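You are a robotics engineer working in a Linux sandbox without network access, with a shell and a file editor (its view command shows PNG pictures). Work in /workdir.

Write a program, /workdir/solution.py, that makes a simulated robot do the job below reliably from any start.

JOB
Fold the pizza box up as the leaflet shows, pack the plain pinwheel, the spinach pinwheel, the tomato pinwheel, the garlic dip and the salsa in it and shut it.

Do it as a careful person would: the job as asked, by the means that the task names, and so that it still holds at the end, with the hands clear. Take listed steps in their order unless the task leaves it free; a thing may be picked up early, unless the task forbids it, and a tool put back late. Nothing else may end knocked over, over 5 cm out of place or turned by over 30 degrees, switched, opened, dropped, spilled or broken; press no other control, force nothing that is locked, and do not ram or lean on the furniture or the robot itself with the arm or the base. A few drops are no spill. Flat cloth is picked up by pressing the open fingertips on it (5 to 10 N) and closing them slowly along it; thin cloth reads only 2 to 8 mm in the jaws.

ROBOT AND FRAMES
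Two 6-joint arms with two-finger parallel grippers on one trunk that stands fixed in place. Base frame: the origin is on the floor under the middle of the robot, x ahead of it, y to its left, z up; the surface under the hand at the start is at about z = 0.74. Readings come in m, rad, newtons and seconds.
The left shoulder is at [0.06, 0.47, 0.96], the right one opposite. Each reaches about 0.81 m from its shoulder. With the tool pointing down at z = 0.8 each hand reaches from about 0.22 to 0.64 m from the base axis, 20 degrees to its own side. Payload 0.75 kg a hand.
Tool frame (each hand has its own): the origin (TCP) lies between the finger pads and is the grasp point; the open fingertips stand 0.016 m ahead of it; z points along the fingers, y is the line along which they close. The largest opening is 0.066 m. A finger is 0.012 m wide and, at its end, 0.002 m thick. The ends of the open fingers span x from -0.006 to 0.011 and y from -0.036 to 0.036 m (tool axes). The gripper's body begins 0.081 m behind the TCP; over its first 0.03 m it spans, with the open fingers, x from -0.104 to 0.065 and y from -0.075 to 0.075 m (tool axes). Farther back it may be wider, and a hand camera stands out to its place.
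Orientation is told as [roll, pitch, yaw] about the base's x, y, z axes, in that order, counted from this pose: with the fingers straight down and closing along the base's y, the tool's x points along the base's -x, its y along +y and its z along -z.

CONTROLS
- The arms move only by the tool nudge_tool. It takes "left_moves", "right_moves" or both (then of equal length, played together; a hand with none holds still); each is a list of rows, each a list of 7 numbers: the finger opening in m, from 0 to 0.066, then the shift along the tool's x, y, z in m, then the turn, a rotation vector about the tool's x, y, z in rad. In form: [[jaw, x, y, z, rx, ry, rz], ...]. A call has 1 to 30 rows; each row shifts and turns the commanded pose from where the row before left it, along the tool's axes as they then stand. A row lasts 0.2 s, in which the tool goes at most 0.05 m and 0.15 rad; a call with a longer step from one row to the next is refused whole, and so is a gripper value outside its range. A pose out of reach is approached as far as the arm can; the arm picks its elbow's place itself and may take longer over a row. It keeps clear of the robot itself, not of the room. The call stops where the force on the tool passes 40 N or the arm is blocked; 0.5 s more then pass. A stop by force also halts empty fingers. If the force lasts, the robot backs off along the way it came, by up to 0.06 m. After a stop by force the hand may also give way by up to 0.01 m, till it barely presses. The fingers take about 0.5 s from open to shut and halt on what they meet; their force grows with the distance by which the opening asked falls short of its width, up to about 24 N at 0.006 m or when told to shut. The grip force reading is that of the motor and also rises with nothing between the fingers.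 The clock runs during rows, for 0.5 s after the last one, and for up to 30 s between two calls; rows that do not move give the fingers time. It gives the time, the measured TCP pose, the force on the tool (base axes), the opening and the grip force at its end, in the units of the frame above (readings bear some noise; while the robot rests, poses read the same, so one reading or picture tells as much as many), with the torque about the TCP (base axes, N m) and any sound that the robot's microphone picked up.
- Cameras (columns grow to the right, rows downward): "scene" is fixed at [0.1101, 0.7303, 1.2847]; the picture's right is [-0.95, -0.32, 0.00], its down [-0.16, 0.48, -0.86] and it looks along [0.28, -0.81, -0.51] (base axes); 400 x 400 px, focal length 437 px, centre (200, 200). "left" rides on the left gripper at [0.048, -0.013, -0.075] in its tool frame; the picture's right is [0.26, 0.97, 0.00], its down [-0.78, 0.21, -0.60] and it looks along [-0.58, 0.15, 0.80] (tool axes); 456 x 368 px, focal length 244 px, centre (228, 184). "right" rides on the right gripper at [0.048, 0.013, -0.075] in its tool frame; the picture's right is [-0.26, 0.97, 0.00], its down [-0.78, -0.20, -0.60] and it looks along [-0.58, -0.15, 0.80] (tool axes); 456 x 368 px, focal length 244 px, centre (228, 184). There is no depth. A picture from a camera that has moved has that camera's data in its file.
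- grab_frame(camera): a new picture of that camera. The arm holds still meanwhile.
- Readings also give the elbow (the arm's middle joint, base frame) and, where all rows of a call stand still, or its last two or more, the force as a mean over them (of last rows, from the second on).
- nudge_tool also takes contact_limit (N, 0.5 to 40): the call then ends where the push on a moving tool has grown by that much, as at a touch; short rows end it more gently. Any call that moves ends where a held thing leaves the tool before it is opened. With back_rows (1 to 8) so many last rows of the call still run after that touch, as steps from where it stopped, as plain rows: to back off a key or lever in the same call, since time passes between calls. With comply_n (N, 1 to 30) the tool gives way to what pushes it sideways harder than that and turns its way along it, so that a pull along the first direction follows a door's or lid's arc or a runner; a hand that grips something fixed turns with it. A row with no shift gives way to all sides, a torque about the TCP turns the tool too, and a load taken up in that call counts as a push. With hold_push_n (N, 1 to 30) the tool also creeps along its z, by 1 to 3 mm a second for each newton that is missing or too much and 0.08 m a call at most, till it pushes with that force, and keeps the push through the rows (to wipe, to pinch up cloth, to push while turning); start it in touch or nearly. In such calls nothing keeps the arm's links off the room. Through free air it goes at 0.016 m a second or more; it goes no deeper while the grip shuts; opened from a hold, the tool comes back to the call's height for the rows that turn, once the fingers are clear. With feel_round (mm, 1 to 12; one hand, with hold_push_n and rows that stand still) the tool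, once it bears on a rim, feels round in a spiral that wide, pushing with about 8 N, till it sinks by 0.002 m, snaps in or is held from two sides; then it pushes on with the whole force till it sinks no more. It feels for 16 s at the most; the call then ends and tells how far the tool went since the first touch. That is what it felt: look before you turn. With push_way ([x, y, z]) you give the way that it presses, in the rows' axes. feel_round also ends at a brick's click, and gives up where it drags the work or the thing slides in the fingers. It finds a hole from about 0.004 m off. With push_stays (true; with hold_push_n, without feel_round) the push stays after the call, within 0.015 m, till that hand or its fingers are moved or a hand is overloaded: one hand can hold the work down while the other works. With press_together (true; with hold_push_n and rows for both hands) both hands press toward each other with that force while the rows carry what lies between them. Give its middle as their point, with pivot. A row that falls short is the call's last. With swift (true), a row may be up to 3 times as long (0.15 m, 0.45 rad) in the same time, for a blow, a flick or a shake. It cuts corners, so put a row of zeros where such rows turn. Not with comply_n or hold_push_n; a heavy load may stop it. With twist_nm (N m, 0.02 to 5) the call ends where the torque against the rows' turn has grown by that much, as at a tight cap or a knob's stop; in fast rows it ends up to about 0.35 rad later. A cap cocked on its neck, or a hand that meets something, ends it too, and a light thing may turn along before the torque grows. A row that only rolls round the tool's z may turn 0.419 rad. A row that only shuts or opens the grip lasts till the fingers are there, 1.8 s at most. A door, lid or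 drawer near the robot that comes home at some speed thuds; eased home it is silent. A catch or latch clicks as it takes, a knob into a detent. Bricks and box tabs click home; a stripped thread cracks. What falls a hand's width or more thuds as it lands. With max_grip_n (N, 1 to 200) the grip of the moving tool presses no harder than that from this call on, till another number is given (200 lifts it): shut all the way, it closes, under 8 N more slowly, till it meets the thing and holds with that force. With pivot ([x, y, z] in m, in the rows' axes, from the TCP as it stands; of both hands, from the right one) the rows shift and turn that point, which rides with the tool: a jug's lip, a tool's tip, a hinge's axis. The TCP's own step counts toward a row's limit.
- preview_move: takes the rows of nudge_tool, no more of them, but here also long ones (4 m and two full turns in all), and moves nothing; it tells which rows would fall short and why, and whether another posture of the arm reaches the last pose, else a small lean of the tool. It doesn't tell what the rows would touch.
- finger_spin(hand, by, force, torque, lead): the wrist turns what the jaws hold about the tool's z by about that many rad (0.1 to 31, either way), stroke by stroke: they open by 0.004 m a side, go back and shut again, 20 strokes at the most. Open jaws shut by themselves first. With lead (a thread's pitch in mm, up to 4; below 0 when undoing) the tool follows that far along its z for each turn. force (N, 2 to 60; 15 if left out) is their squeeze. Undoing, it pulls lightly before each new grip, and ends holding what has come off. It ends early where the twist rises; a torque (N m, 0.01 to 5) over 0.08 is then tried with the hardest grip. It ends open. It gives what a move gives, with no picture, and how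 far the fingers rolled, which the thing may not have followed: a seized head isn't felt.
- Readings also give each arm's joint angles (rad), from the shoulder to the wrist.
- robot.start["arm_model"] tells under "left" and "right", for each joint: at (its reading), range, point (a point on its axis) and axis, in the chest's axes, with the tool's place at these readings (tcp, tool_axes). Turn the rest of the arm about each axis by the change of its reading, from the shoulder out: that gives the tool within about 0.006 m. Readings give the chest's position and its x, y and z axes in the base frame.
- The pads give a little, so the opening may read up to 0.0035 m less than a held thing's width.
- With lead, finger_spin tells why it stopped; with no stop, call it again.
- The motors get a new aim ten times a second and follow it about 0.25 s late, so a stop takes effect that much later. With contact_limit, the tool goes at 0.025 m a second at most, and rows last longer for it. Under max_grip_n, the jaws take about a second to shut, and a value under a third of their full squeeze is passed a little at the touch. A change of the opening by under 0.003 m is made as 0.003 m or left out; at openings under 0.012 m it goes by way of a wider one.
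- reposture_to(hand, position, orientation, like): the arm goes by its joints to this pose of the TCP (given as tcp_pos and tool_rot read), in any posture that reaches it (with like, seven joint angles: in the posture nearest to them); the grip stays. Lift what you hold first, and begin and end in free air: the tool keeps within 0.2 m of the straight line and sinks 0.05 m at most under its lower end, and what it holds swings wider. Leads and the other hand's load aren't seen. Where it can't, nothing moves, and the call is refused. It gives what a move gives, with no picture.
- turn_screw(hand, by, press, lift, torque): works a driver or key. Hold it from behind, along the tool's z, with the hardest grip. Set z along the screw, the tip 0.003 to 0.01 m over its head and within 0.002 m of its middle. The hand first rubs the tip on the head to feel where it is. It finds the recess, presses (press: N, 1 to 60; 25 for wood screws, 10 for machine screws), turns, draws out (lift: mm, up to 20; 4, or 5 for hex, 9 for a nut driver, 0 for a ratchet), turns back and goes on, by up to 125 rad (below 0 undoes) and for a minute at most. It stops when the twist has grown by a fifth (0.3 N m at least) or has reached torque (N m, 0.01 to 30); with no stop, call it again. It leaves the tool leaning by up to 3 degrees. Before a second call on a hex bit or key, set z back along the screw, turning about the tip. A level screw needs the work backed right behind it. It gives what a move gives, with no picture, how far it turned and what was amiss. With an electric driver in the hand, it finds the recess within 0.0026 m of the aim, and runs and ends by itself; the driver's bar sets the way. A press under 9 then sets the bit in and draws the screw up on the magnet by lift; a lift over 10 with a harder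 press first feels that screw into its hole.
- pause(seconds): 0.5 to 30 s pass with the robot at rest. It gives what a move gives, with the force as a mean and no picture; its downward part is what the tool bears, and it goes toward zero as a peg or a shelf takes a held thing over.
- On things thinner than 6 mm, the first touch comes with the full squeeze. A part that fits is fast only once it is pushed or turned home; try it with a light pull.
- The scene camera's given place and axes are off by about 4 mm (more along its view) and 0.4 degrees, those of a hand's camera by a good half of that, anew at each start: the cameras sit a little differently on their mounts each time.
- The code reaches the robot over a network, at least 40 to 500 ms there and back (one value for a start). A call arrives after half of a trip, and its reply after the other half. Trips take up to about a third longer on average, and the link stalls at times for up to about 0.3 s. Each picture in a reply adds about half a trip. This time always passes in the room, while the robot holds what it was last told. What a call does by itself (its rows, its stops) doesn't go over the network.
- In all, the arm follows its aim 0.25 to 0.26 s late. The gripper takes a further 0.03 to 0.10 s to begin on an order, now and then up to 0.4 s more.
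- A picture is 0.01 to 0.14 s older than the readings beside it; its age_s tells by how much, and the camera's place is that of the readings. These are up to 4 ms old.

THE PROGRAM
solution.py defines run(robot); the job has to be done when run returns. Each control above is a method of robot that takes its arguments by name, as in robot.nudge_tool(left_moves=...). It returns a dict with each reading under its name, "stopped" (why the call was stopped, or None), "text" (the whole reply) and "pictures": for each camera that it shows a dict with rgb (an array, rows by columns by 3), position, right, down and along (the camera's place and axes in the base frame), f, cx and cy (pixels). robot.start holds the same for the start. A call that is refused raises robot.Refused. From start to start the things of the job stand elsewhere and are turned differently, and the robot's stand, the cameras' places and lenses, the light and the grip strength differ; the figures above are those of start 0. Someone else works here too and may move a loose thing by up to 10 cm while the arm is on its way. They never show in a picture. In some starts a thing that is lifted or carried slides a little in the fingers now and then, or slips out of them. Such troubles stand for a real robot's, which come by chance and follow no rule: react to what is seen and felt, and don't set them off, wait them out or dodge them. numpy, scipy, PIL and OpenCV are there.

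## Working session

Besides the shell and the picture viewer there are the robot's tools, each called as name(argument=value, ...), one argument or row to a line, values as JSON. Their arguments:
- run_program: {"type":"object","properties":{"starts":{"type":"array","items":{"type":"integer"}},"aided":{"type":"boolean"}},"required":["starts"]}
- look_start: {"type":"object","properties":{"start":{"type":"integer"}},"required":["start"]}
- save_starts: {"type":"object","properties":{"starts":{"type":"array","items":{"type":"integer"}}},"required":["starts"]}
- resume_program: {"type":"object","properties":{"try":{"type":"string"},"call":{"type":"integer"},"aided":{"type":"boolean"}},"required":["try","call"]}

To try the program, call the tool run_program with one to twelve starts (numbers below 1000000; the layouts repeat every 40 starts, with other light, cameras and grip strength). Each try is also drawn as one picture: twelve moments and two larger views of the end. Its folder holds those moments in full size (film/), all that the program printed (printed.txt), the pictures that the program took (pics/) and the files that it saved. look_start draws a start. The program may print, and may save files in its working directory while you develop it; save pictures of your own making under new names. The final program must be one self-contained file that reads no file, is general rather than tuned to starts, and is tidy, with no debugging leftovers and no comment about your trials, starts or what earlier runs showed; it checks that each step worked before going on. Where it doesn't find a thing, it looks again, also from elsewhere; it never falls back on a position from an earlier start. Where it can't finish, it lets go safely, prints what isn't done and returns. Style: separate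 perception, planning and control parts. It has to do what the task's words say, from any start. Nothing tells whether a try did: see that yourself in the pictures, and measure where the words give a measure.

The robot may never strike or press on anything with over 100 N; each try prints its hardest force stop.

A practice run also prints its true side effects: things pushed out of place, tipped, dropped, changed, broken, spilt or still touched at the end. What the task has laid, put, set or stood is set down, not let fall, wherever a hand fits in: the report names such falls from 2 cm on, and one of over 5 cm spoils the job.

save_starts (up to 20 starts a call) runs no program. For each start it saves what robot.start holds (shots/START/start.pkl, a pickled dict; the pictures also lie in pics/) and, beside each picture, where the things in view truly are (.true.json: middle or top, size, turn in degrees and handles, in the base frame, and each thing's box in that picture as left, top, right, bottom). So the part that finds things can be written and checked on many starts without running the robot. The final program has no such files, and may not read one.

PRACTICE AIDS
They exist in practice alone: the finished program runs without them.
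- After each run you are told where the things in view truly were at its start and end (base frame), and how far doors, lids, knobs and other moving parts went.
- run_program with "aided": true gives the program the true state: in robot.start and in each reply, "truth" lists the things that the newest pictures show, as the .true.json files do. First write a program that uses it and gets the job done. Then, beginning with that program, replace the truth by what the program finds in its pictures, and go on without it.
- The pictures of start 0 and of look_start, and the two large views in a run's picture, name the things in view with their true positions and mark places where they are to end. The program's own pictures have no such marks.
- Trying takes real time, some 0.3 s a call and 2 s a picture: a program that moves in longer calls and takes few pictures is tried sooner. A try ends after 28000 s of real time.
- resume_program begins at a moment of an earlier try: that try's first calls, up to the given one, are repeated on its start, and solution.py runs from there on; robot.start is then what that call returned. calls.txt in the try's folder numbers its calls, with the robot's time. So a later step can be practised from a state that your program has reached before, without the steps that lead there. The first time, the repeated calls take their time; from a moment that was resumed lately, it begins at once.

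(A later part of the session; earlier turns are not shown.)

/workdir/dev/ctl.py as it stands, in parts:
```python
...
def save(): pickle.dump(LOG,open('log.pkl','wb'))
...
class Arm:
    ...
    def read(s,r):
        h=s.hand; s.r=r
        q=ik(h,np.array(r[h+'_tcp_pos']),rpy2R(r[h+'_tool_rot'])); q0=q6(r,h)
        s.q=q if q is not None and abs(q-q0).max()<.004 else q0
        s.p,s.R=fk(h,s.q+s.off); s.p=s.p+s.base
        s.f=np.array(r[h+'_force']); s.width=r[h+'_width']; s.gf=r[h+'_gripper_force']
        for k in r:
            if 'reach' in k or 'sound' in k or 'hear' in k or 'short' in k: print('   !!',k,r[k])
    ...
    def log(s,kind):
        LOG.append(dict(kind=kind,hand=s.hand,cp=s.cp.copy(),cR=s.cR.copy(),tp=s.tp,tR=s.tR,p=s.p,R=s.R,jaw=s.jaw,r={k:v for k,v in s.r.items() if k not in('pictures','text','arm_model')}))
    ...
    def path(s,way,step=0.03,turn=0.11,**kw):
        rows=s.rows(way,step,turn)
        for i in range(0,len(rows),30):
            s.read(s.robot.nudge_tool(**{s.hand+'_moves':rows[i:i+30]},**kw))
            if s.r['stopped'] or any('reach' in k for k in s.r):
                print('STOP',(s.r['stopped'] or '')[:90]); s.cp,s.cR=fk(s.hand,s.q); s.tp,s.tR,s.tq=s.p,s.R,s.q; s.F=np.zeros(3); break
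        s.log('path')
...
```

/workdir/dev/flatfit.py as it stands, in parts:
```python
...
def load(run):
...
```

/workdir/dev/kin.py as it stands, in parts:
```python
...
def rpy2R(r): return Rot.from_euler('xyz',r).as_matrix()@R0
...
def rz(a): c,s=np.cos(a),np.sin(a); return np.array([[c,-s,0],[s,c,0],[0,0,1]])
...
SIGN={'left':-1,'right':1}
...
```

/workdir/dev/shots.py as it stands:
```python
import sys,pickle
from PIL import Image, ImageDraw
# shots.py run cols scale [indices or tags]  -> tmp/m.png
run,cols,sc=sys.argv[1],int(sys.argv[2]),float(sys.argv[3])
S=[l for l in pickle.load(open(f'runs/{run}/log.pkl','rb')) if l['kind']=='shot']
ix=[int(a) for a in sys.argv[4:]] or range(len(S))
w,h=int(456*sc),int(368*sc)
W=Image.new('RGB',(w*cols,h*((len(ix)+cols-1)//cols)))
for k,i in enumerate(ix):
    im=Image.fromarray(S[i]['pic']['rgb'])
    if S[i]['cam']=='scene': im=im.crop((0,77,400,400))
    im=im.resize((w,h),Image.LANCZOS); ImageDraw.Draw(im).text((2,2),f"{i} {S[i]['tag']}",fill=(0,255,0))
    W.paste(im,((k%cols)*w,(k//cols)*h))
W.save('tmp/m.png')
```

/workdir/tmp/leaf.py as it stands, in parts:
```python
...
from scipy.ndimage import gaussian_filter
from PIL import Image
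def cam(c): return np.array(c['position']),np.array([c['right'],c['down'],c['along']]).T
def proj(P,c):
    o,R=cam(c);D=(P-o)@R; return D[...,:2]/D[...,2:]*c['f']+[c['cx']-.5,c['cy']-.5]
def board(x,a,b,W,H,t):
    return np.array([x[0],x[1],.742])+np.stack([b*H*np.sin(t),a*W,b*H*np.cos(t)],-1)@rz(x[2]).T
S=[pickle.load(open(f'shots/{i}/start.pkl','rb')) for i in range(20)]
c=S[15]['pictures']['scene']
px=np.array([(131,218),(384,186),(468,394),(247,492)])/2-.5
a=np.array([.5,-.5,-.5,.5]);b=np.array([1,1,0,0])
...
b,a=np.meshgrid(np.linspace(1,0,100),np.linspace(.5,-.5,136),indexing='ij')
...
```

View /workdir/tmp/m.png

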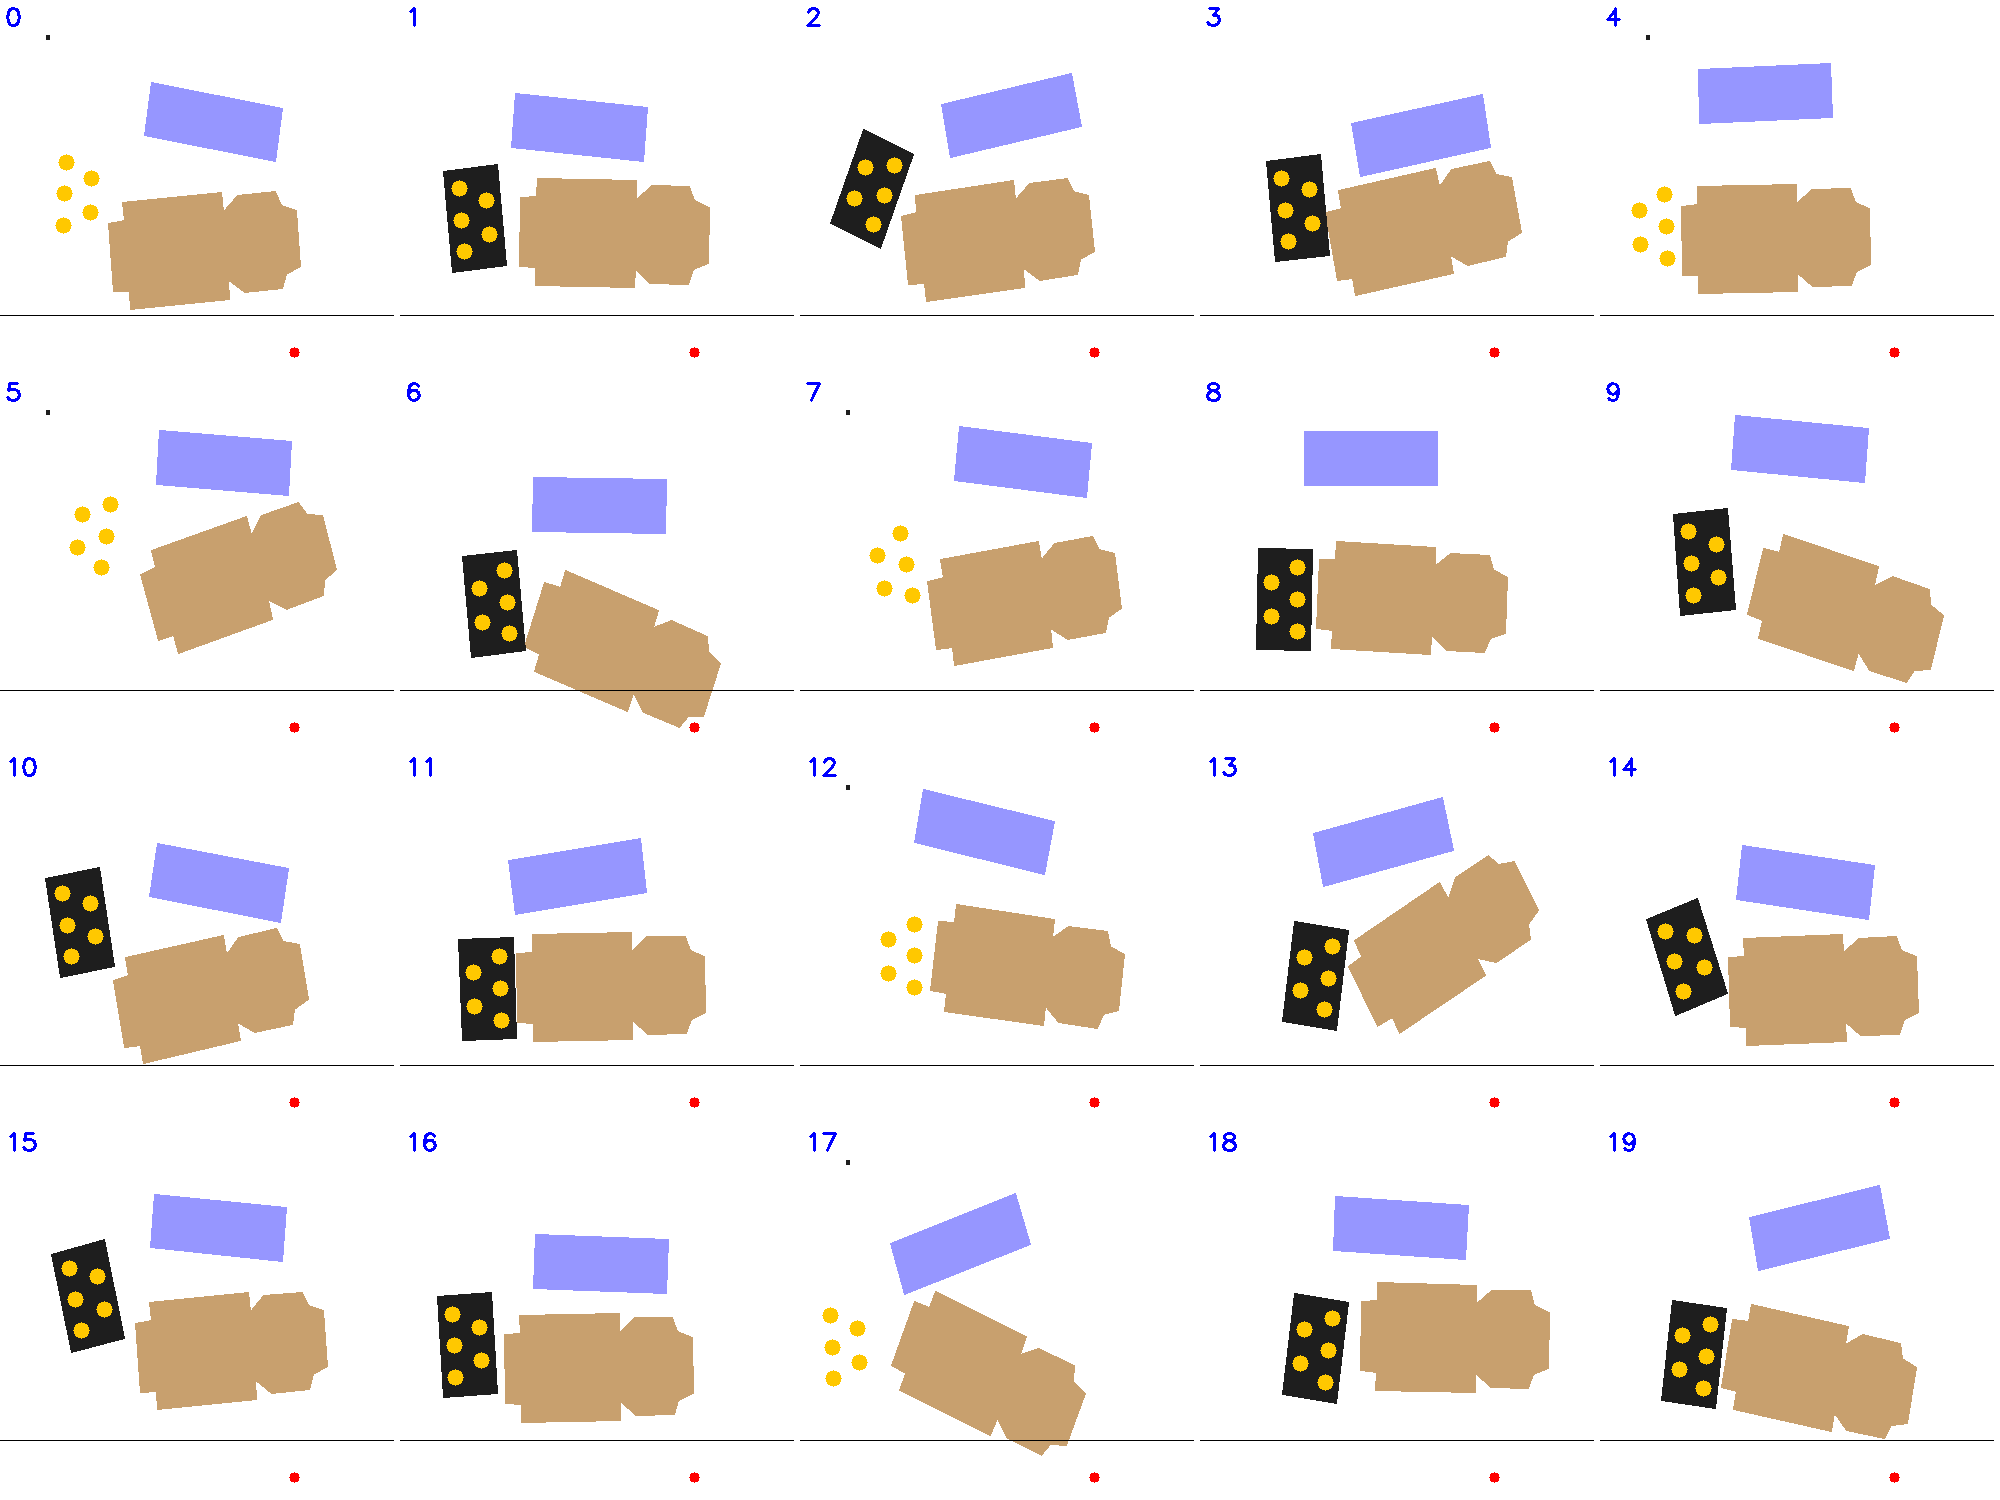

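```bash
cd /workdir
cat > tmp/piv.py <<'EOF'
import sys,pickle; sys.path.insert(0,'dev')
from kin import *
np.set_printoptions(precision=2,suppress=True,linewidth=170)
O=pickle.load(open('tmp/leaf.pkl','rb'))
D=[]
for x,T in O:
    d={}
    for n,t in T.items():
        if n.startswith('pizza box') and n!='pizza box inside':
            d[n[10:]+' c']=np.array(t['centre'])
            if 'pivot' in t: d[n[10:]+' p']=np.array(t['pivot'])
            if 'handles' in t: d[n[10:]+' h']=np.array(t['handles'][0])
    D.append([d,np.array(T['pizza box']['centre']),np.radians(T['pizza box']['yaw']+180)])
for it in range(30):
    M={}
    for d,c,y in D:
        for n,p in d.items(): M.setdefault(n,[]).append(rz(-y)@(p-c))
    m={n:np.mean(v,0) for n,v in M.items()}
    for e in D:
        P=np.array([m[n] for n in e[0]]);Q=np.array(list(e[0].values()));a=P-P.mean(0);b=Q-Q.mean(0)
        e[2]=np.arctan2((a[:,0]*b[:,1]-a[:,1]*b[:,0]).sum(),(a*b)[:,:2].sum()); e[1]=Q.mean(0)-rz(e[2])@P.mean(0)
for n in sorted(m): print(n,m[n]*1e3,len(M[n]))
for i in range(0,20,3):
    s=pickle.load(open(f'shots/{i}/start.pkl','rb'))
    for h in SIGN:
        c=s['pictures'][h]; R=rpy2R(s[h+'_tool_rot']); print(h,R.T@(c['position']-np.array(s[h+'_tcp_pos']))*1e3,R.T@c['right']*100,R.T@c['along']*100,c['f'],c['rgb'].shape,s[h+'_width'])
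print(c.keys(),c['position'],c['right'])
EOF
python3 tmp/piv.py; python3 dev/shots.py 007_start9 2 1.75 0 1 2 3
```

```text
 c [-0.04  0.02  0.  ] 20
back wall c [  -0.14 -126.25    0.  ] 14
back wall p [   0.06 -101.42    0.  ] 14
front wall c [  0.22 126.37   0.  ] 20
front wall p [  0.25 101.85   0.  ] 20
inner wall c [  0.3  181.62   0.  ] 20
inner wall h [  0.27 197.85   0.  ] 20
inner wall p [  0.31 157.59   0.  ] 20
left back ear c [ 120.9  -125.73    0.  ] 3
left back ear h [ 110.94 -146.65    0.  ] 3
left back ear p [121.69 -98.49   0.  ] 3
left front ear c [121.16 127.44   0.  ] 13
left front ear h [111.36 150.29   0.  ] 13
left front ear p [122.   98.3   0. ] 13
left side c [121.2   -0.06   0.  ] 15
left side p [96.51  0.02  0.  ] 15
right back ear c [-121.04 -125.43    0.  ] 13
right back ear h [-116.78 -146.46    0.  ] 13
right back ear p [-121.6   -97.98    0.  ] 13
right front ear c [-120.76  127.7     0.  ] 16
right front ear h [-116.45  150.5     0.  ] 16
right front ear p [-121.64   98.34    0.  ] 16
right side c [-121.08    0.31    0.  ] 19
right side p [-96.52   0.18   0.  ] 19
wall top c [  0.3  154.23   0.  ] 20
wall top p [  0.21 150.61   0.  ] 20
left [ 48.42 -12.92 -74.91] [25.75 96.63 -0.01] [-57.78  15.4   80.15] 244.3 (368, 456, 3) 0.066
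right [ 47.32  13.06 -74.57] [-25.5   96.69  -0.11] [-57.86 -15.16  80.13] 244.3 (368, 456, 3) 0.066
left [ 48.75 -12.99 -75.15] [25.65 96.66  0.15] [-57.64  15.18  80.29] 244.3 (368, 456, 3) 0.066
right [ 46.95  13.14 -74.32] [-25.66  96.64  -0.05] [-57.69 -15.29  80.23] 244.3 (368, 456, 3) 0.066
left [ 47.76 -11.84 -75.17] [25.56 96.68  0.07] [-57.62  15.18  80.31] 244.3 (368, 456, 3) 0.066
right [ 46.98  11.91 -74.67] [-25.63  96.66   0.04] [-57.6 -15.3  80.3] 244.3 (368, 456, 3) 0.066
left [ 48.68 -12.59 -75.06] [25.67 96.65  0.14] [-57.63  15.18  80.3 ] 244.3 (368, 456, 3) 0.066
right [ 46.77  13.02 -74.4 ] [-25.54  96.68   0.19] [-57.58 -15.36  80.3 ] 244.3 (368, 456, 3) 0.066
left [ 48.16 -13.49 -74.98] [25.41 96.72  0.14] [-57.85  15.09  80.17] 244.3 (368, 456, 3) 0.066
right [ 47.42  13.44 -74.68] [-25.82  96.6   -0.1 ] [-57.79 -15.37  80.16] 244.3 (368, 456, 3) 0.066
left [ 46.61 -12.78 -75.3 ] [25.68 96.65  0.14] [-57.75  15.23  80.21] 244.3 (368, 456, 3) 0.0659
right [ 48.5   12.22 -74.47] [-25.51  96.69  -0.1 ] [-57.72 -15.14  80.25] 244.3 (368, 456, 3) 0.0659
left [ 48.63 -12.49 -75.44] [25.67 96.65  0.01] [-57.76  15.33  80.18] 244.3 (368, 456, 3) 0.0661
right [ 46.72  12.82 -74.4 ] [-25.52  96.69  -0.  ] [-57.79 -15.24  80.18] 244.3 (368, 456, 3) 0.0661
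dict_keys(['position', 'right', 'down', 'along', 'f', 'cx', 'cy', 'age_s', 'rgb']) [ 0.22 -0.11  1.14] [ 0.25  0.97 -0.02]
```

View /workdir/tmp/m.png

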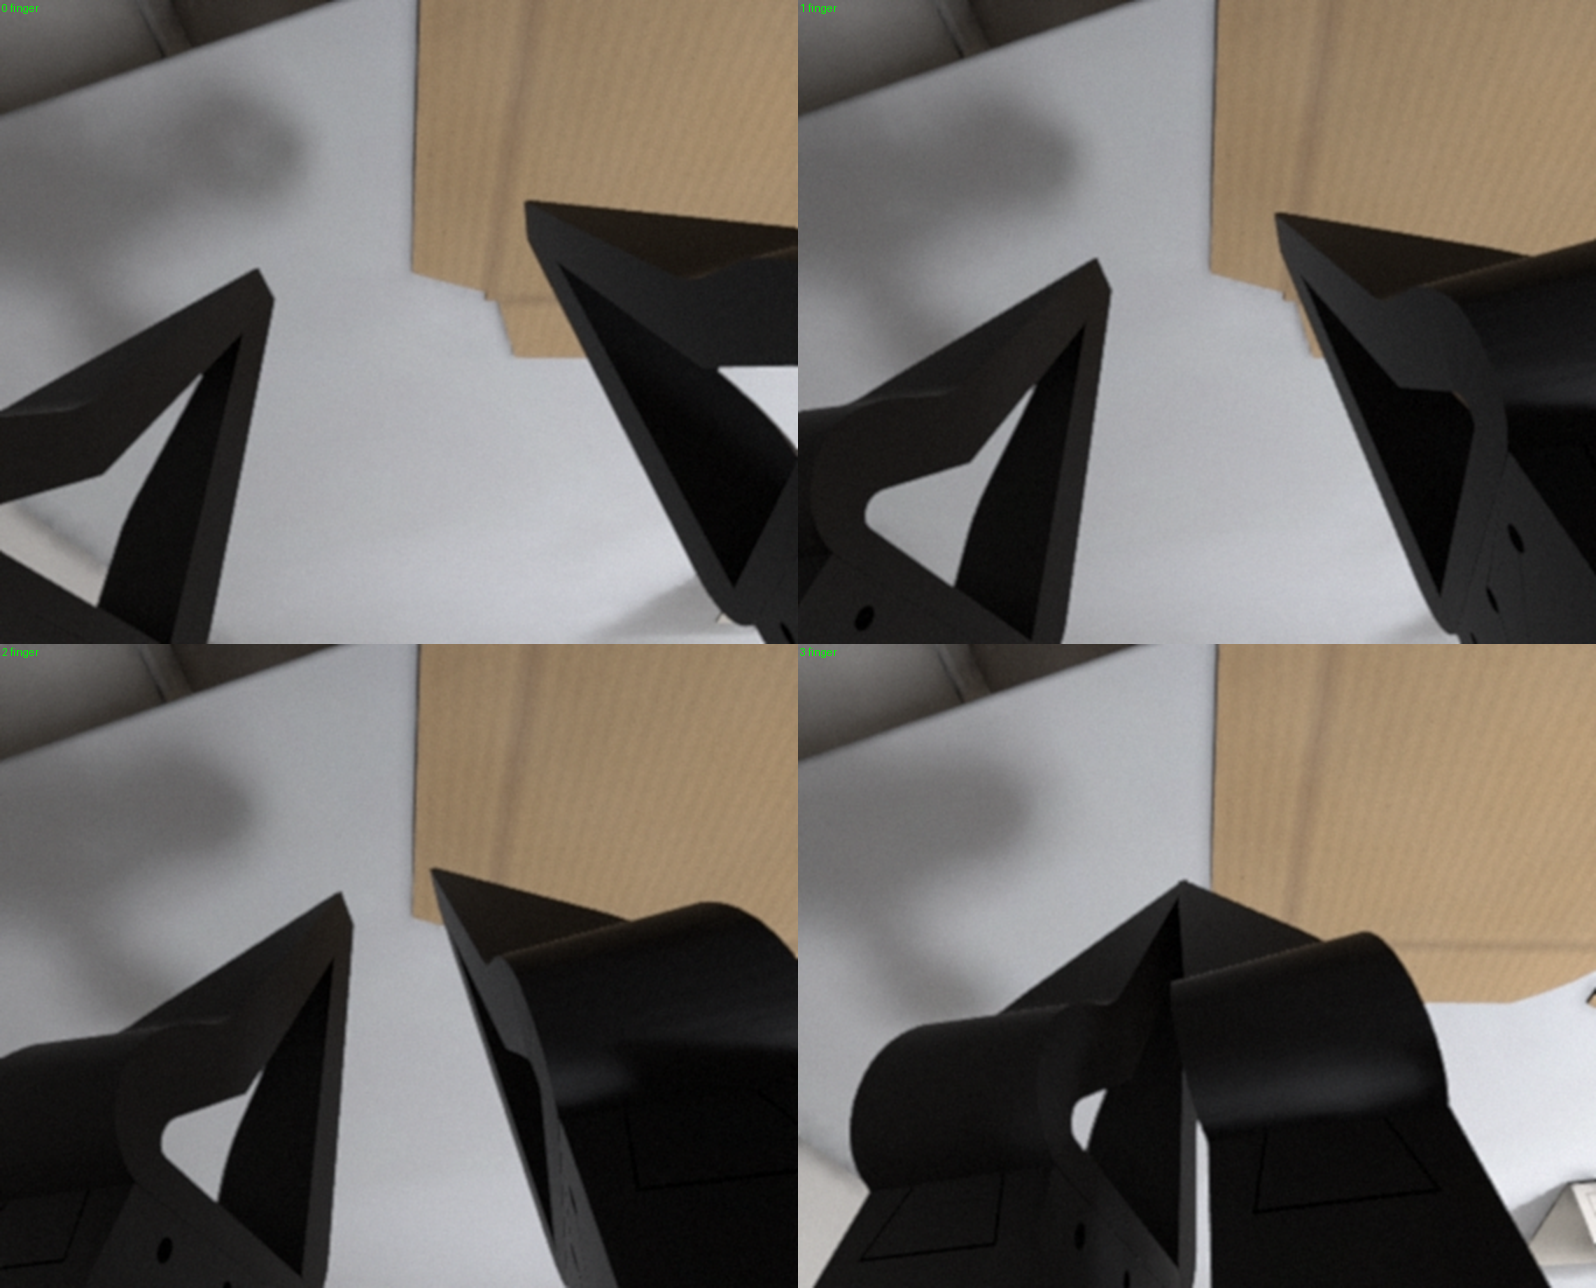

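```bash
cd /workdir && mkdir -p src && cat > src/a_model.py <<'EOF'
"""Fold a pizza box from its flat blank, pack five things in it and shut it.

Parts of this file: models (arm, gripper, box), perception, control, planning, and the job.
Poses are 4 x 4 matrices in metres; a hand's pose is that of the point midway between its
fingertips. Places on the box are given in millimetres and angles in degrees.
"""
import itertools

import cv2
import numpy as np
from scipy.ndimage import gaussian_filter, map_coordinates
from scipy.spatial.transform import Rotation

# ======================================================================================
# MODELS
# ======================================================================================

MM = 0.001
TABLE = 0.74
X, Y, Z = np.eye(3)


def pose(rotation=np.eye(3), position=(0, 0, 0)):
    T = np.eye(4)
    T[:3, :3], T[:3, 3] = rotation, position
    return T


def shift(x=0.0, y=0.0, z=0.0):
    """A translation given in millimetres."""
    return pose(position=np.array([x, y, z]) * MM)


def spin(vector):
    """The rotation matrix of a rotation vector."""
    angle = np.linalg.norm(vector)
    if angle < 1e-12:
        return np.eye(3)
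    x, y, z = np.asarray(vector) / angle
    K = np.array([[0, -z, y], [z, 0, -x], [-y, x, 0]])
    return np.eye(3) + np.sin(angle) * K + (1 - np.cos(angle)) * K @ K


def turn(axis, degrees):
    return pose(spin(axis * np.radians(degrees)))


def rotation_vector(R):
    return Rotation.from_matrix(R[:3, :3]).as_rotvec()


def inverse(T):
    return pose(T[:3, :3].T, -T[:3, :3].T @ T[:3, 3])


def apply(T, points):
    return np.asarray(points) @ T[:3, :3].T + T[:3, 3]


def blend(A, B, k):
    return pose(A[:3, :3] @ spin(k * rotation_vector(A[:3, :3].T @ B[:3, :3])),
                A[:3, 3] + k * (B[:3, 3] - A[:3, 3]))


def steps(first, last, most):
    """Values from just after `first` to `last`, at most `most` apart."""
    return np.linspace(first, last, max(1, int(np.ceil(abs(last - first) / most))) + 1)[1:]


# ---- the arms ------------------------------------------------------------------------

SIGN = {"left": -1, "right": 1}
SHOULDER = {"left": np.array([0.06, 0.47, 0.96]), "right": np.array([0.06, -0.47, 0.96])}
UPPER_ARM, FOREARM, HAND = np.array([0.05955, 0.0, 0.3]), 0.3, 0.2157
JOINT_RANGE = np.array([[-3.05, -1.815, 0.035, -3.05, -1.83, -3.05], [3.05, 1.222, 3.107, 3.05, 2.2, 3.05]])
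WRIST_TO_TOOL = np.array([[0, 0, 1], [0, 1, 0], [-1, 0, 0.0]])
DOWN = pose(np.diag([-1.0, 1.0, -1.0]))
TIP_TO_TCP = shift(z=-16)
OPEN = 66.0


def arm_chain(hand, q):
    """The hand's pose, the joints' axes and a point on each axis."""
    s, shoulder = SIGN[hand], SHOULDER[hand]
    waist = spin(Z * s * q[0])
    elbow = shoulder + waist @ spin(Y * q[1]) @ UPPER_ARM
    fore = waist @ spin(Y * (q[1] + q[2] - np.pi / 2))
    wrist = elbow + fore[:, 0] * FOREARM
    rolled = fore @ spin(X * s * q[3])
    last = rolled @ spin(Y * q[4]) @ spin(X * s * q[5])
    axes = np.array([s * Z, waist[:, 1], waist[:, 1], s * fore[:, 0], rolled[:, 1], s * last[:, 0]])
    points = np.array([shoulder, shoulder, elbow, elbow, wrist, wrist])
    return pose(last @ WRIST_TO_TOOL, wrist + last[:, 0] * HAND), axes, points


def arm_joints(hand, T):
    """The joint angles for a hand pose, elbow up; None if it is too far."""
    s = SIGN[hand]
    w = T[:3, 3] - T[:3, 2] * HAND - SHOULDER[hand]
    upper, far = np.linalg.norm(UPPER_ARM), np.linalg.norm(w)
    if not 0.02 < far < upper + FOREARM - 1e-4:
        return None
    yaw, bend = np.arctan2(w[1], w[0]), np.arctan2(UPPER_ARM[0], UPPER_ARM[2])
    lift = np.arccos((upper ** 2 + far ** 2 - FOREARM ** 2) / (2 * upper * far))
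    q1 = np.pi / 2 - np.arcsin(w[2] / far) - lift - bend
    q2 = np.pi + bend - np.arccos((upper ** 2 + FOREARM ** 2 - far ** 2) / (2 * upper * FOREARM))
    M = (spin(Z * yaw) @ spin(Y * (q1 + q2 - np.pi / 2))).T @ T[:3, :3] @ WRIST_TO_TOOL.T
    return np.array([s * yaw, q1, q2, s * np.arctan2(M[1, 0], -M[2, 0]),
                     np.arccos(np.clip(M[0, 0], -1, 1)), s * np.arctan2(M[0, 1], M[0, 2])])


def gravity_torques(hand, q):
    T, axes, points = arm_chain(hand, q)
    torque = np.zeros(6)
    for mass, centre, joints in ((0.8, (points[1] + points[2]) / 2, 2), (0.6, (points[2] + points[4]) / 2, 4),
                                 (0.8, points[4] + T[:3, 2] * 0.08, 6)):
        lever = centre - points[:joints]
        torque[:joints] += 9.81 * mass * (axes[:joints, 1] * lever[:, 0] - axes[:joints, 0] * lever[:, 1])
    return torque


# ---- the box -------------------------------------------------------------------------
# The blank's own frame lies in the middle of the floor, halfway through the card:
# u points to the far side, v to the front wall.

CARD = 2.6
SIDES = {"far": 1, "near": -1}


class Panel:
    """A stiff piece of the blank. Its frame sits on its crease: x runs out over the panel,
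    y along the crease, and z out of the face that ends up inside the box."""

    def __init__(self, parent, crease, heading, outline):
        self.parent = parent
        self.flat = shift(*crease) @ turn(Z, heading)
        self.outline = apply(inverse(self.flat), np.c_[outline, np.zeros(len(outline))] * MM)
        x, y = self.outline[:, 0], self.outline[:, 1]
        if (x * np.roll(y, -1) - y * np.roll(x, -1)).sum() < 0:
            self.outline = self.outline[::-1]


def _panels():
    def both(half):
        return half + [(-u, v) for u, v in half[::-1]]

    panels = {
        "floor": Panel(None, (0, 0), 0, both([(96.5, -101.6), (96.5, 101.6)])),
        "front wall": Panel("floor", (0, 101.6), 90, both([(98, 101.6), (98, 150.5)])),
        "wall top": Panel("front wall", (0, 150.5), 90, both([(96, 150.5), (96, 157.4)])),
        "inner wall": Panel("wall top", (0, 157.4), 90, both(
            [(94.5, 157.4), (92, 203), (71, 203), (68, 206), (37, 206), (34, 203)])),
        "back wall": Panel("floor", (0, -101.6), -90, both([(96.5, -101.6), (96.5, -150.5)])),
        "lid": Panel("back wall", (0, -150.5), -90, both([(92.5, -150.5), (92.5, -343)])),
        "flap": Panel("lid", (0, -343), -90, both([(86, -343), (75, -383)])),
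    }
    for side, s in SIDES.items():
        def sided(points):
            return [(s * u, v) for u, v in points]

        panels[side + " side"] = Panel("floor", (s * 96.5, 0), 90 - 90 * s, sided(
            [(96.5, -98.2), (145.5, -98.2), (145.5, 98.2), (96.5, 98.2)]))
        panels[side + " front ear"] = Panel(side + " side", (s * 122, 98.2), 90, sided(
            [(100.5, 98.2), (143.5, 98.2), (143.5, 138), (134, 156.5), (100.5, 156.5)]))
        panels[side + " back ear"] = Panel(side + " side", (s * 122, -98.2), -90, sided(
            [(100.5, -98.2), (143.5, -98.2), (143.5, -136), (134, -153.5), (100.5, -153.5)]))
        panels[side + " wing"] = Panel("lid", (s * 92.5, -250), 90 - 90 * s, sided(
            [(92.5, -157), (103, -162), (113, -172), (122, -185), (130.5, -201), (130.5, -322), (92.5, -337)]))
    return panels


PANELS = _panels()
CREASES = list(PANELS)[1:]


def lineage(name):
    """A panel and the panels that carry it."""
    return [name] + lineage(PANELS[name].parent) if name else []


class Box:
    """The place of the box's floor and the angles of its creases."""

    def __init__(self, floor, angles):
        self.floor, self.angles = floor, dict(angles)

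    def bent(self, angles):
        return Box(self.floor, {**self.angles, **angles})

    def placed(self, floor):
        return Box(floor, self.angles)

    def frames(self):
        frames = {"floor": self.floor}
        for name in CREASES:
            panel = PANELS[name]
            frames[name] = (frames[panel.parent] @ inverse(PANELS[panel.parent].flat) @ panel.flat
                            @ turn(Y, -self.angles[name]))
        return frames

    def frame(self, name):
        return self.frames()[name]


def on_table(x, y, yaw):
    return pose(spin(Z * yaw), (x, y, TABLE + CARD * MM / 2))
EOF
cat > tmp/fing.py <<'EOF'
exec(open('src/a_model.py').read())
import pickle
from scipy.optimize import least_squares
np.set_printoptions(precision=2,suppress=True,linewidth=170)
def mount(h):
    s=SIGN[h]; r=np.array([-.2560*s,.9667,0]); a=np.array([-.5773,-.1529*s,.8022]); r/=np.linalg.norm(r); a-=r*(a@r); a/=np.linalg.norm(a)
    return pose(np.c_[r,np.cross(a,r),a],np.array([47.7,12.8*s,-74.8-16])*MM)
pics=[]
for i in range(20):
    s=pickle.load(open(f'shots/{i}/start.pkl','rb'))
    for h in SIGN:
        if i==9 and h=='right': continue
        pics.append((len(pics),h,s['pictures'][h],s[h+'_width']*1e3))
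n=len(pics)+1
for l in [l for l in pickle.load(open('runs/007_start9/log.pkl','rb')) if l['kind']=='shot'][:3]: pics.append((n-1,'right',l['pic'],l['width']*1e3)); print(l['width'])
def edges(m,w):
    a1,a2,s1,t,bx,by,y0=m; E=[]
    for s in(1,-1):
        y=w/2+y0
        E+=[[(a1-2,s*y,0),(a2+2,s*y,0)],[(a2+s1*.03,s*y,-3),(a2+s1*.45,s*y,-45)],[(a1+bx*.03,s*(y+t+by*.03),-3),(a1+bx*.28,s*(y+t+by*.28),-28)]]
    E=np.array(E)*MM; k=np.linspace(0,1,8)[None,:,None]
    return (E[:,:1]*(1-k)+E[:,1:]*k).reshape(-1,3),np.repeat(E[:,1]-E[:,0],8,0)
def pr(P,h,d,c):
    D=apply(inverse(mount(h)@pose(spin(d[3:]*.01),d[:3]*MM)),P); return D[:,:2]/D[:,2:]*c['f']+[c['cx']-.5,c['cy']-.5]
x=np.r_[6,-6,0,1.5,20,35,0,np.zeros(6*n)]
for W in (14,10,6,3,2,2):
    M=[]
    for k,h,c,w in pics:
        P,t=edges(x[:7],w); d=x[7+6*k:13+6*k]; u=pr(P,h,d,c); t=pr(P+t*.01,h,d,c)-u; nn=np.c_[-t[:,1],t[:,0]];nn/=np.linalg.norm(nn,axis=1)[:,None]
        cen=pr(np.repeat([[0,w/2+4,-15],[0,-w/2-4,-15]],24,0)*MM,h,d,c); nn*=np.sign(((u-cen)*nn).sum(1))[:,None]
        g=gaussian_filter(c['rgb'].astype(float).mean(2),.7); s=np.arange(-W-1,W+1.01,.25); Q=u[:,None]+nn[:,None]*s[:,None]
        a=map_coordinates(g,[Q[...,1],Q[...,0]],order=1); sc=(a[:,8:]-a[:,:-8]); j=sc.argmax(1); ok=(sc.max(1)>20)&(j>0)&(j<sc.shape[1]-1)
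        M.append((u+nn*s[4:-4][j][:,None],nn,ok))
    def res(x):
        return np.concatenate([((pr(edges(x[:7],w)[0],h,x[7+6*k:13+6*k],c)-m)*nn).sum(1)*ok for (k,h,c,w),(m,nn,ok) in zip(pics,M)]+[x[7:]/np.tile([2,2,2,.4,.4,.4],n)*.5])
    S=np.zeros((48*len(pics)+6*n,len(x)),bool); S[:,:7]=1; S[-6*n:,7:]=np.eye(6*n)
    for i,p in enumerate(pics): S[48*i:48*i+48,7+6*p[0]:13+6*p[0]]=1
    r=least_squares(res,x,jac_sparsity=S,loss='soft_l1',f_scale=W/5,max_nfev=25); x=r.x
    e=r.fun[:-6*n].reshape(-1,6,8); print(W,x[:7],np.median(abs(e[e!=0])),[round(float(np.mean(e[:,j][e[:,j]!=0])),2) for j in range(6)],(e!=0).mean((0,2)))
D=x[7:].reshape(-1,6); print(D.mean(0),D.std(0)); print(D[:6],D[-1])
print(mount('right'))
EOF
python3 tmp/fing.py
cat > tmp/piv2.py <<'EOF'
import sys,pickle; sys.path.insert(0,'dev')
from kin import *
np.set_printoptions(precision=1,suppress=True,linewidth=170)
M={}
for st in (0,3,9):
    T={t['name'][10:]:t for l in pickle.load(open(f'runs/005_start{st}/log.pkl','rb')) if l['kind']=='shot' for t in l['truth'] if t['name'].startswith('pizza box')}
    f=np.array(T['inner wall']['pivot'])-T['lid flap']['pivot']; y=np.arctan2(f[1],f[0])-np.pi/2
    c=np.mean([T[n]['pivot'] for n in('left side','right side','front wall','back wall')],0)
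    for n in T:
        for k in('centre','pivot'):
            if k in T[n] and 'lid' in n: M.setdefault(n+k,[]).append((rz(-y)@(T[n][k]-c))[:2]*1e3)
for n in sorted(M): print(n,np.array(M[n]).ravel(),np.mean(M[n],0))
EOF
python3 tmp/piv2.py
```

```text
0.066
0.044
0.022
14 [  8.82  -3.07 -15.12  -1.24  24.18  28.81   0.96] 0.49091675506594146 [0.06, 0.02, 0.1, 0.01, 0.11, -0.01] [0.98 0.95 0.84 0.89 0.97 0.83]
10 [  8.68  -2.54 -16.16  -2.67  24.45  29.61   0.84] 0.25068923655309105 [-0.13, 0.01, 0.03, -0.2, -0.02, -0.06] [0.99 1.   0.95 0.9  0.98 0.91]
6 [  8.6   -2.32 -16.35  -2.06  25.09  28.35   0.72] 0.23050739835465311 [-0.1, 0.03, -0.03, -0.1, 0.06, -0.0] [0.99 0.98 0.87 0.89 0.97 0.81]
3 [  8.44  -1.94 -16.24  -0.39  27.    22.31   0.42] 0.19815834074350722 [-0.05, 0.04, -0.03, -0.1, 0.05, 0.01] [0.98 0.98 0.88 0.89 0.93 0.86]
2 [  8.56  -1.78 -16.15  -0.22  26.36  24.35   0.28] 0.17152271812446482 [-0.02, 0.02, -0.0, -0.03, 0.04, -0.01] [0.98 0.96 0.93 0.88 0.91 0.9 ]
2 [  8.63  -1.74 -16.17  -0.34  26.36  24.24   0.26] 0.194905305487552 [-0.02, 0.01, -0.0, -0.03, 0.03, -0.0] [0.99 0.96 0.93 0.88 0.92 0.9 ]
[-0.38  0.98 -0.86  0.21  0.03 -0.09] [2.99 0.98 2.74 0.36 2.53 1.46]
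[[-1.39  0.43 -1.48  0.13 -2.16 -3.63]
 [-2.58  1.19 -0.18 -0.13  3.    1.16]
 [-0.58  0.53 -0.18  0.22 -0.08 -3.94]
 [-3.1   0.57 -1.36  0.3   3.01  1.46]
 [ 3.8   1.11 -0.44  0.01 -2.33 -0.98]
 [-4.29  1.59 -2.9   0.09  2.23  0.97]] [-2.    1.12 -5.59  1.09  2.62  1.75]
[[-0.26 -0.78 -0.58  0.05]
 [ 0.97 -0.21 -0.15  0.01]
 [ 0.   -0.6   0.8  -0.09]
 [ 0.    0.    0.    1.  ]]
left lid wingcentre [ 111.3 -251.2  111.1 -250.5  111.7 -250.2] [ 111.4 -250.6]
left lid wingpivot [  92.5 -247.7   92.3 -247.8   92.2 -247.3] [  92.3 -247.6]
lid flapcentre [  -0.1 -363.7    0.1 -364.1   -0.1 -363.3] [  -0.  -363.7]
lid flappivot [   0.5 -343.6    0.  -343.7    0.6 -343.3] [   0.4 -343.6]
lidcentre [   0.2 -247.3    0.7 -247.1   -0.2 -247. ] [   0.3 -247.1]
lidpivot [  -0.1 -151.     0.3 -151.2   -0.  -150.5] [   0.1 -150.9]
right lid wingcentre [-111.4 -250.4 -111.1 -250.5 -111.5 -249.9] [-111.3 -250.3]
right lid wingpivot [ -92.1 -247.9  -92.  -247.1  -91.4 -247.4] [ -91.9 -247.5]
```

```bash
cd /workdir && python3 - <<'EOF'
s=open('tmp/fing.py').read()
s=s.replace("a1,a2,s1,t,bx,by,y0=m","a1,a2,s1,t,bx,by,y0,py,y1=m").replace("(a1-2,s*y,0),(a2+2,s*y,0)],[(a2+s1*.03,s*y,-3),(a2+s1*.45,s*y,-45)]","(a1-2,s*(y+y1),0),(a2+2,s*y,0)],[(a2+s1*.03,s*(y+py*.03),-3),(a2+s1*.45,s*(y+py*.45),-45)]")
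s=s.replace("x[:7]","x[:9]").replace("7+6","9+6").replace("13+6","15+6").replace("x[7:]","x[9:]").replace("S[:,:7]","S[:,:9]").replace("S[-6*n:,7:]","S[-6*n:,9:]").replace("20,35,0,np","20,35,0,0,0,np")
s=s.replace("[2,2,2,.4,.4,.4],n)*.5","[2,2,2,.15,.15,.15],n)*.5").replace("max_nfev=25","max_nfev=60,x_scale='jac'").replace("f_scale=W/5","f_scale=W/3")
s+="""
from PIL import Image
ims=[]
for k,h,c,w in [pics[i] for i in (0,1,-3,-2,-1,7)]:
    im=cv2.resize((255*(c['rgb'][60:330,80:400]/255.)**.5).astype('u1'),None,fx=2,fy=2,interpolation=cv2.INTER_CUBIC)
    for p in pr(edges(x[:9],w)[0],h,x[9+6*k:15+6*k],c): cv2.circle(im,tuple(int(v) for v in (p+.5-[80,60])*2),1,(255,0,0),-1)
    ims.append(im)
Image.fromarray(np.vstack([np.hstack(ims[:3]),np.hstack(ims[3:])])).save('tmp/m.png')
"""
open('tmp/fing.py','w').write(s)
EOF
python3 tmp/fing.py
```

```text
0.066
0.044
0.022
14 [  8.14  -2.78 -27.15   2.98  19.77  41.59   0.55   7.49  -1.3 ] 0.47148717017516817 [0.09, -0.11, 0.09, -0.1, 0.11, -0.01] [0.98 0.95 0.84 0.89 0.97 0.83]
10 [  8.16  -0.82 -38.47   3.03  20.58  43.08  -0.33  11.76   0.17] 0.23137233125414647 [-0.06, -0.0, 0.05, -0.31, 0.15, -0.03] [0.99 1.   0.91 0.9  0.97 0.96]
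6 [  8.17  -1.2  -36.7    2.91  20.64  42.49   0.01  10.33   0.05] 0.1769209909173255 [-0.05, -0.05, -0.08, -0.05, 0.02, 0.01] [0.99 0.99 0.94 0.89 0.96 0.94]
3 [  8.18  -1.27 -36.43   2.88  20.86  41.84   0.06  10.2    0.01] 0.17975751669554776 [-0.0, -0.04, -0.03, -0.04, 0.06, 0.02] [0.99 0.98 0.91 0.9  0.94 0.92]
2 [  8.16  -1.31 -36.15   2.97  21.04  41.03   0.08  10.09  -0.  ] 0.2045637939476145 [0.01, -0.01, -0.02, -0.03, 0.04, 0.01] [0.99 0.97 0.92 0.89 0.91 0.94]
2 [  8.2   -1.28 -36.27   2.89  20.76  42.04   0.07  10.13   0.  ] 0.21626512850538213 [0.01, -0.03, -0.02, -0.04, 0.04, 0.02] [0.99 0.98 0.93 0.9  0.91 0.94]
[-0.39  0.14 -0.48  0.   -0.01 -0.03] [1.62 1.22 2.87 0.04 0.05 0.47]
[[-4.01 -0.33 -0.65  0.12  0.03 -1.75]
 [ 0.87  0.6   0.48 -0.03 -0.   -0.03]
 [-2.17 -0.24 -3.64  0.04  0.03 -1.46]
 [ 0.3  -0.39 -0.83  0.02  0.05  0.24]
 [ 1.05  0.49 -0.04  0.   -0.01  0.05]
 [-1.68  0.85 -2.51 -0.02  0.02  0.03]] [ 0.97 -0.89 -5.05  0.07  0.04  0.22]
[[-0.26 -0.78 -0.58  0.05]
 [ 0.97 -0.21 -0.15  0.01]
 [ 0.   -0.6   0.8  -0.09]
 [ 0.    0.    0.    1.  ]]
```

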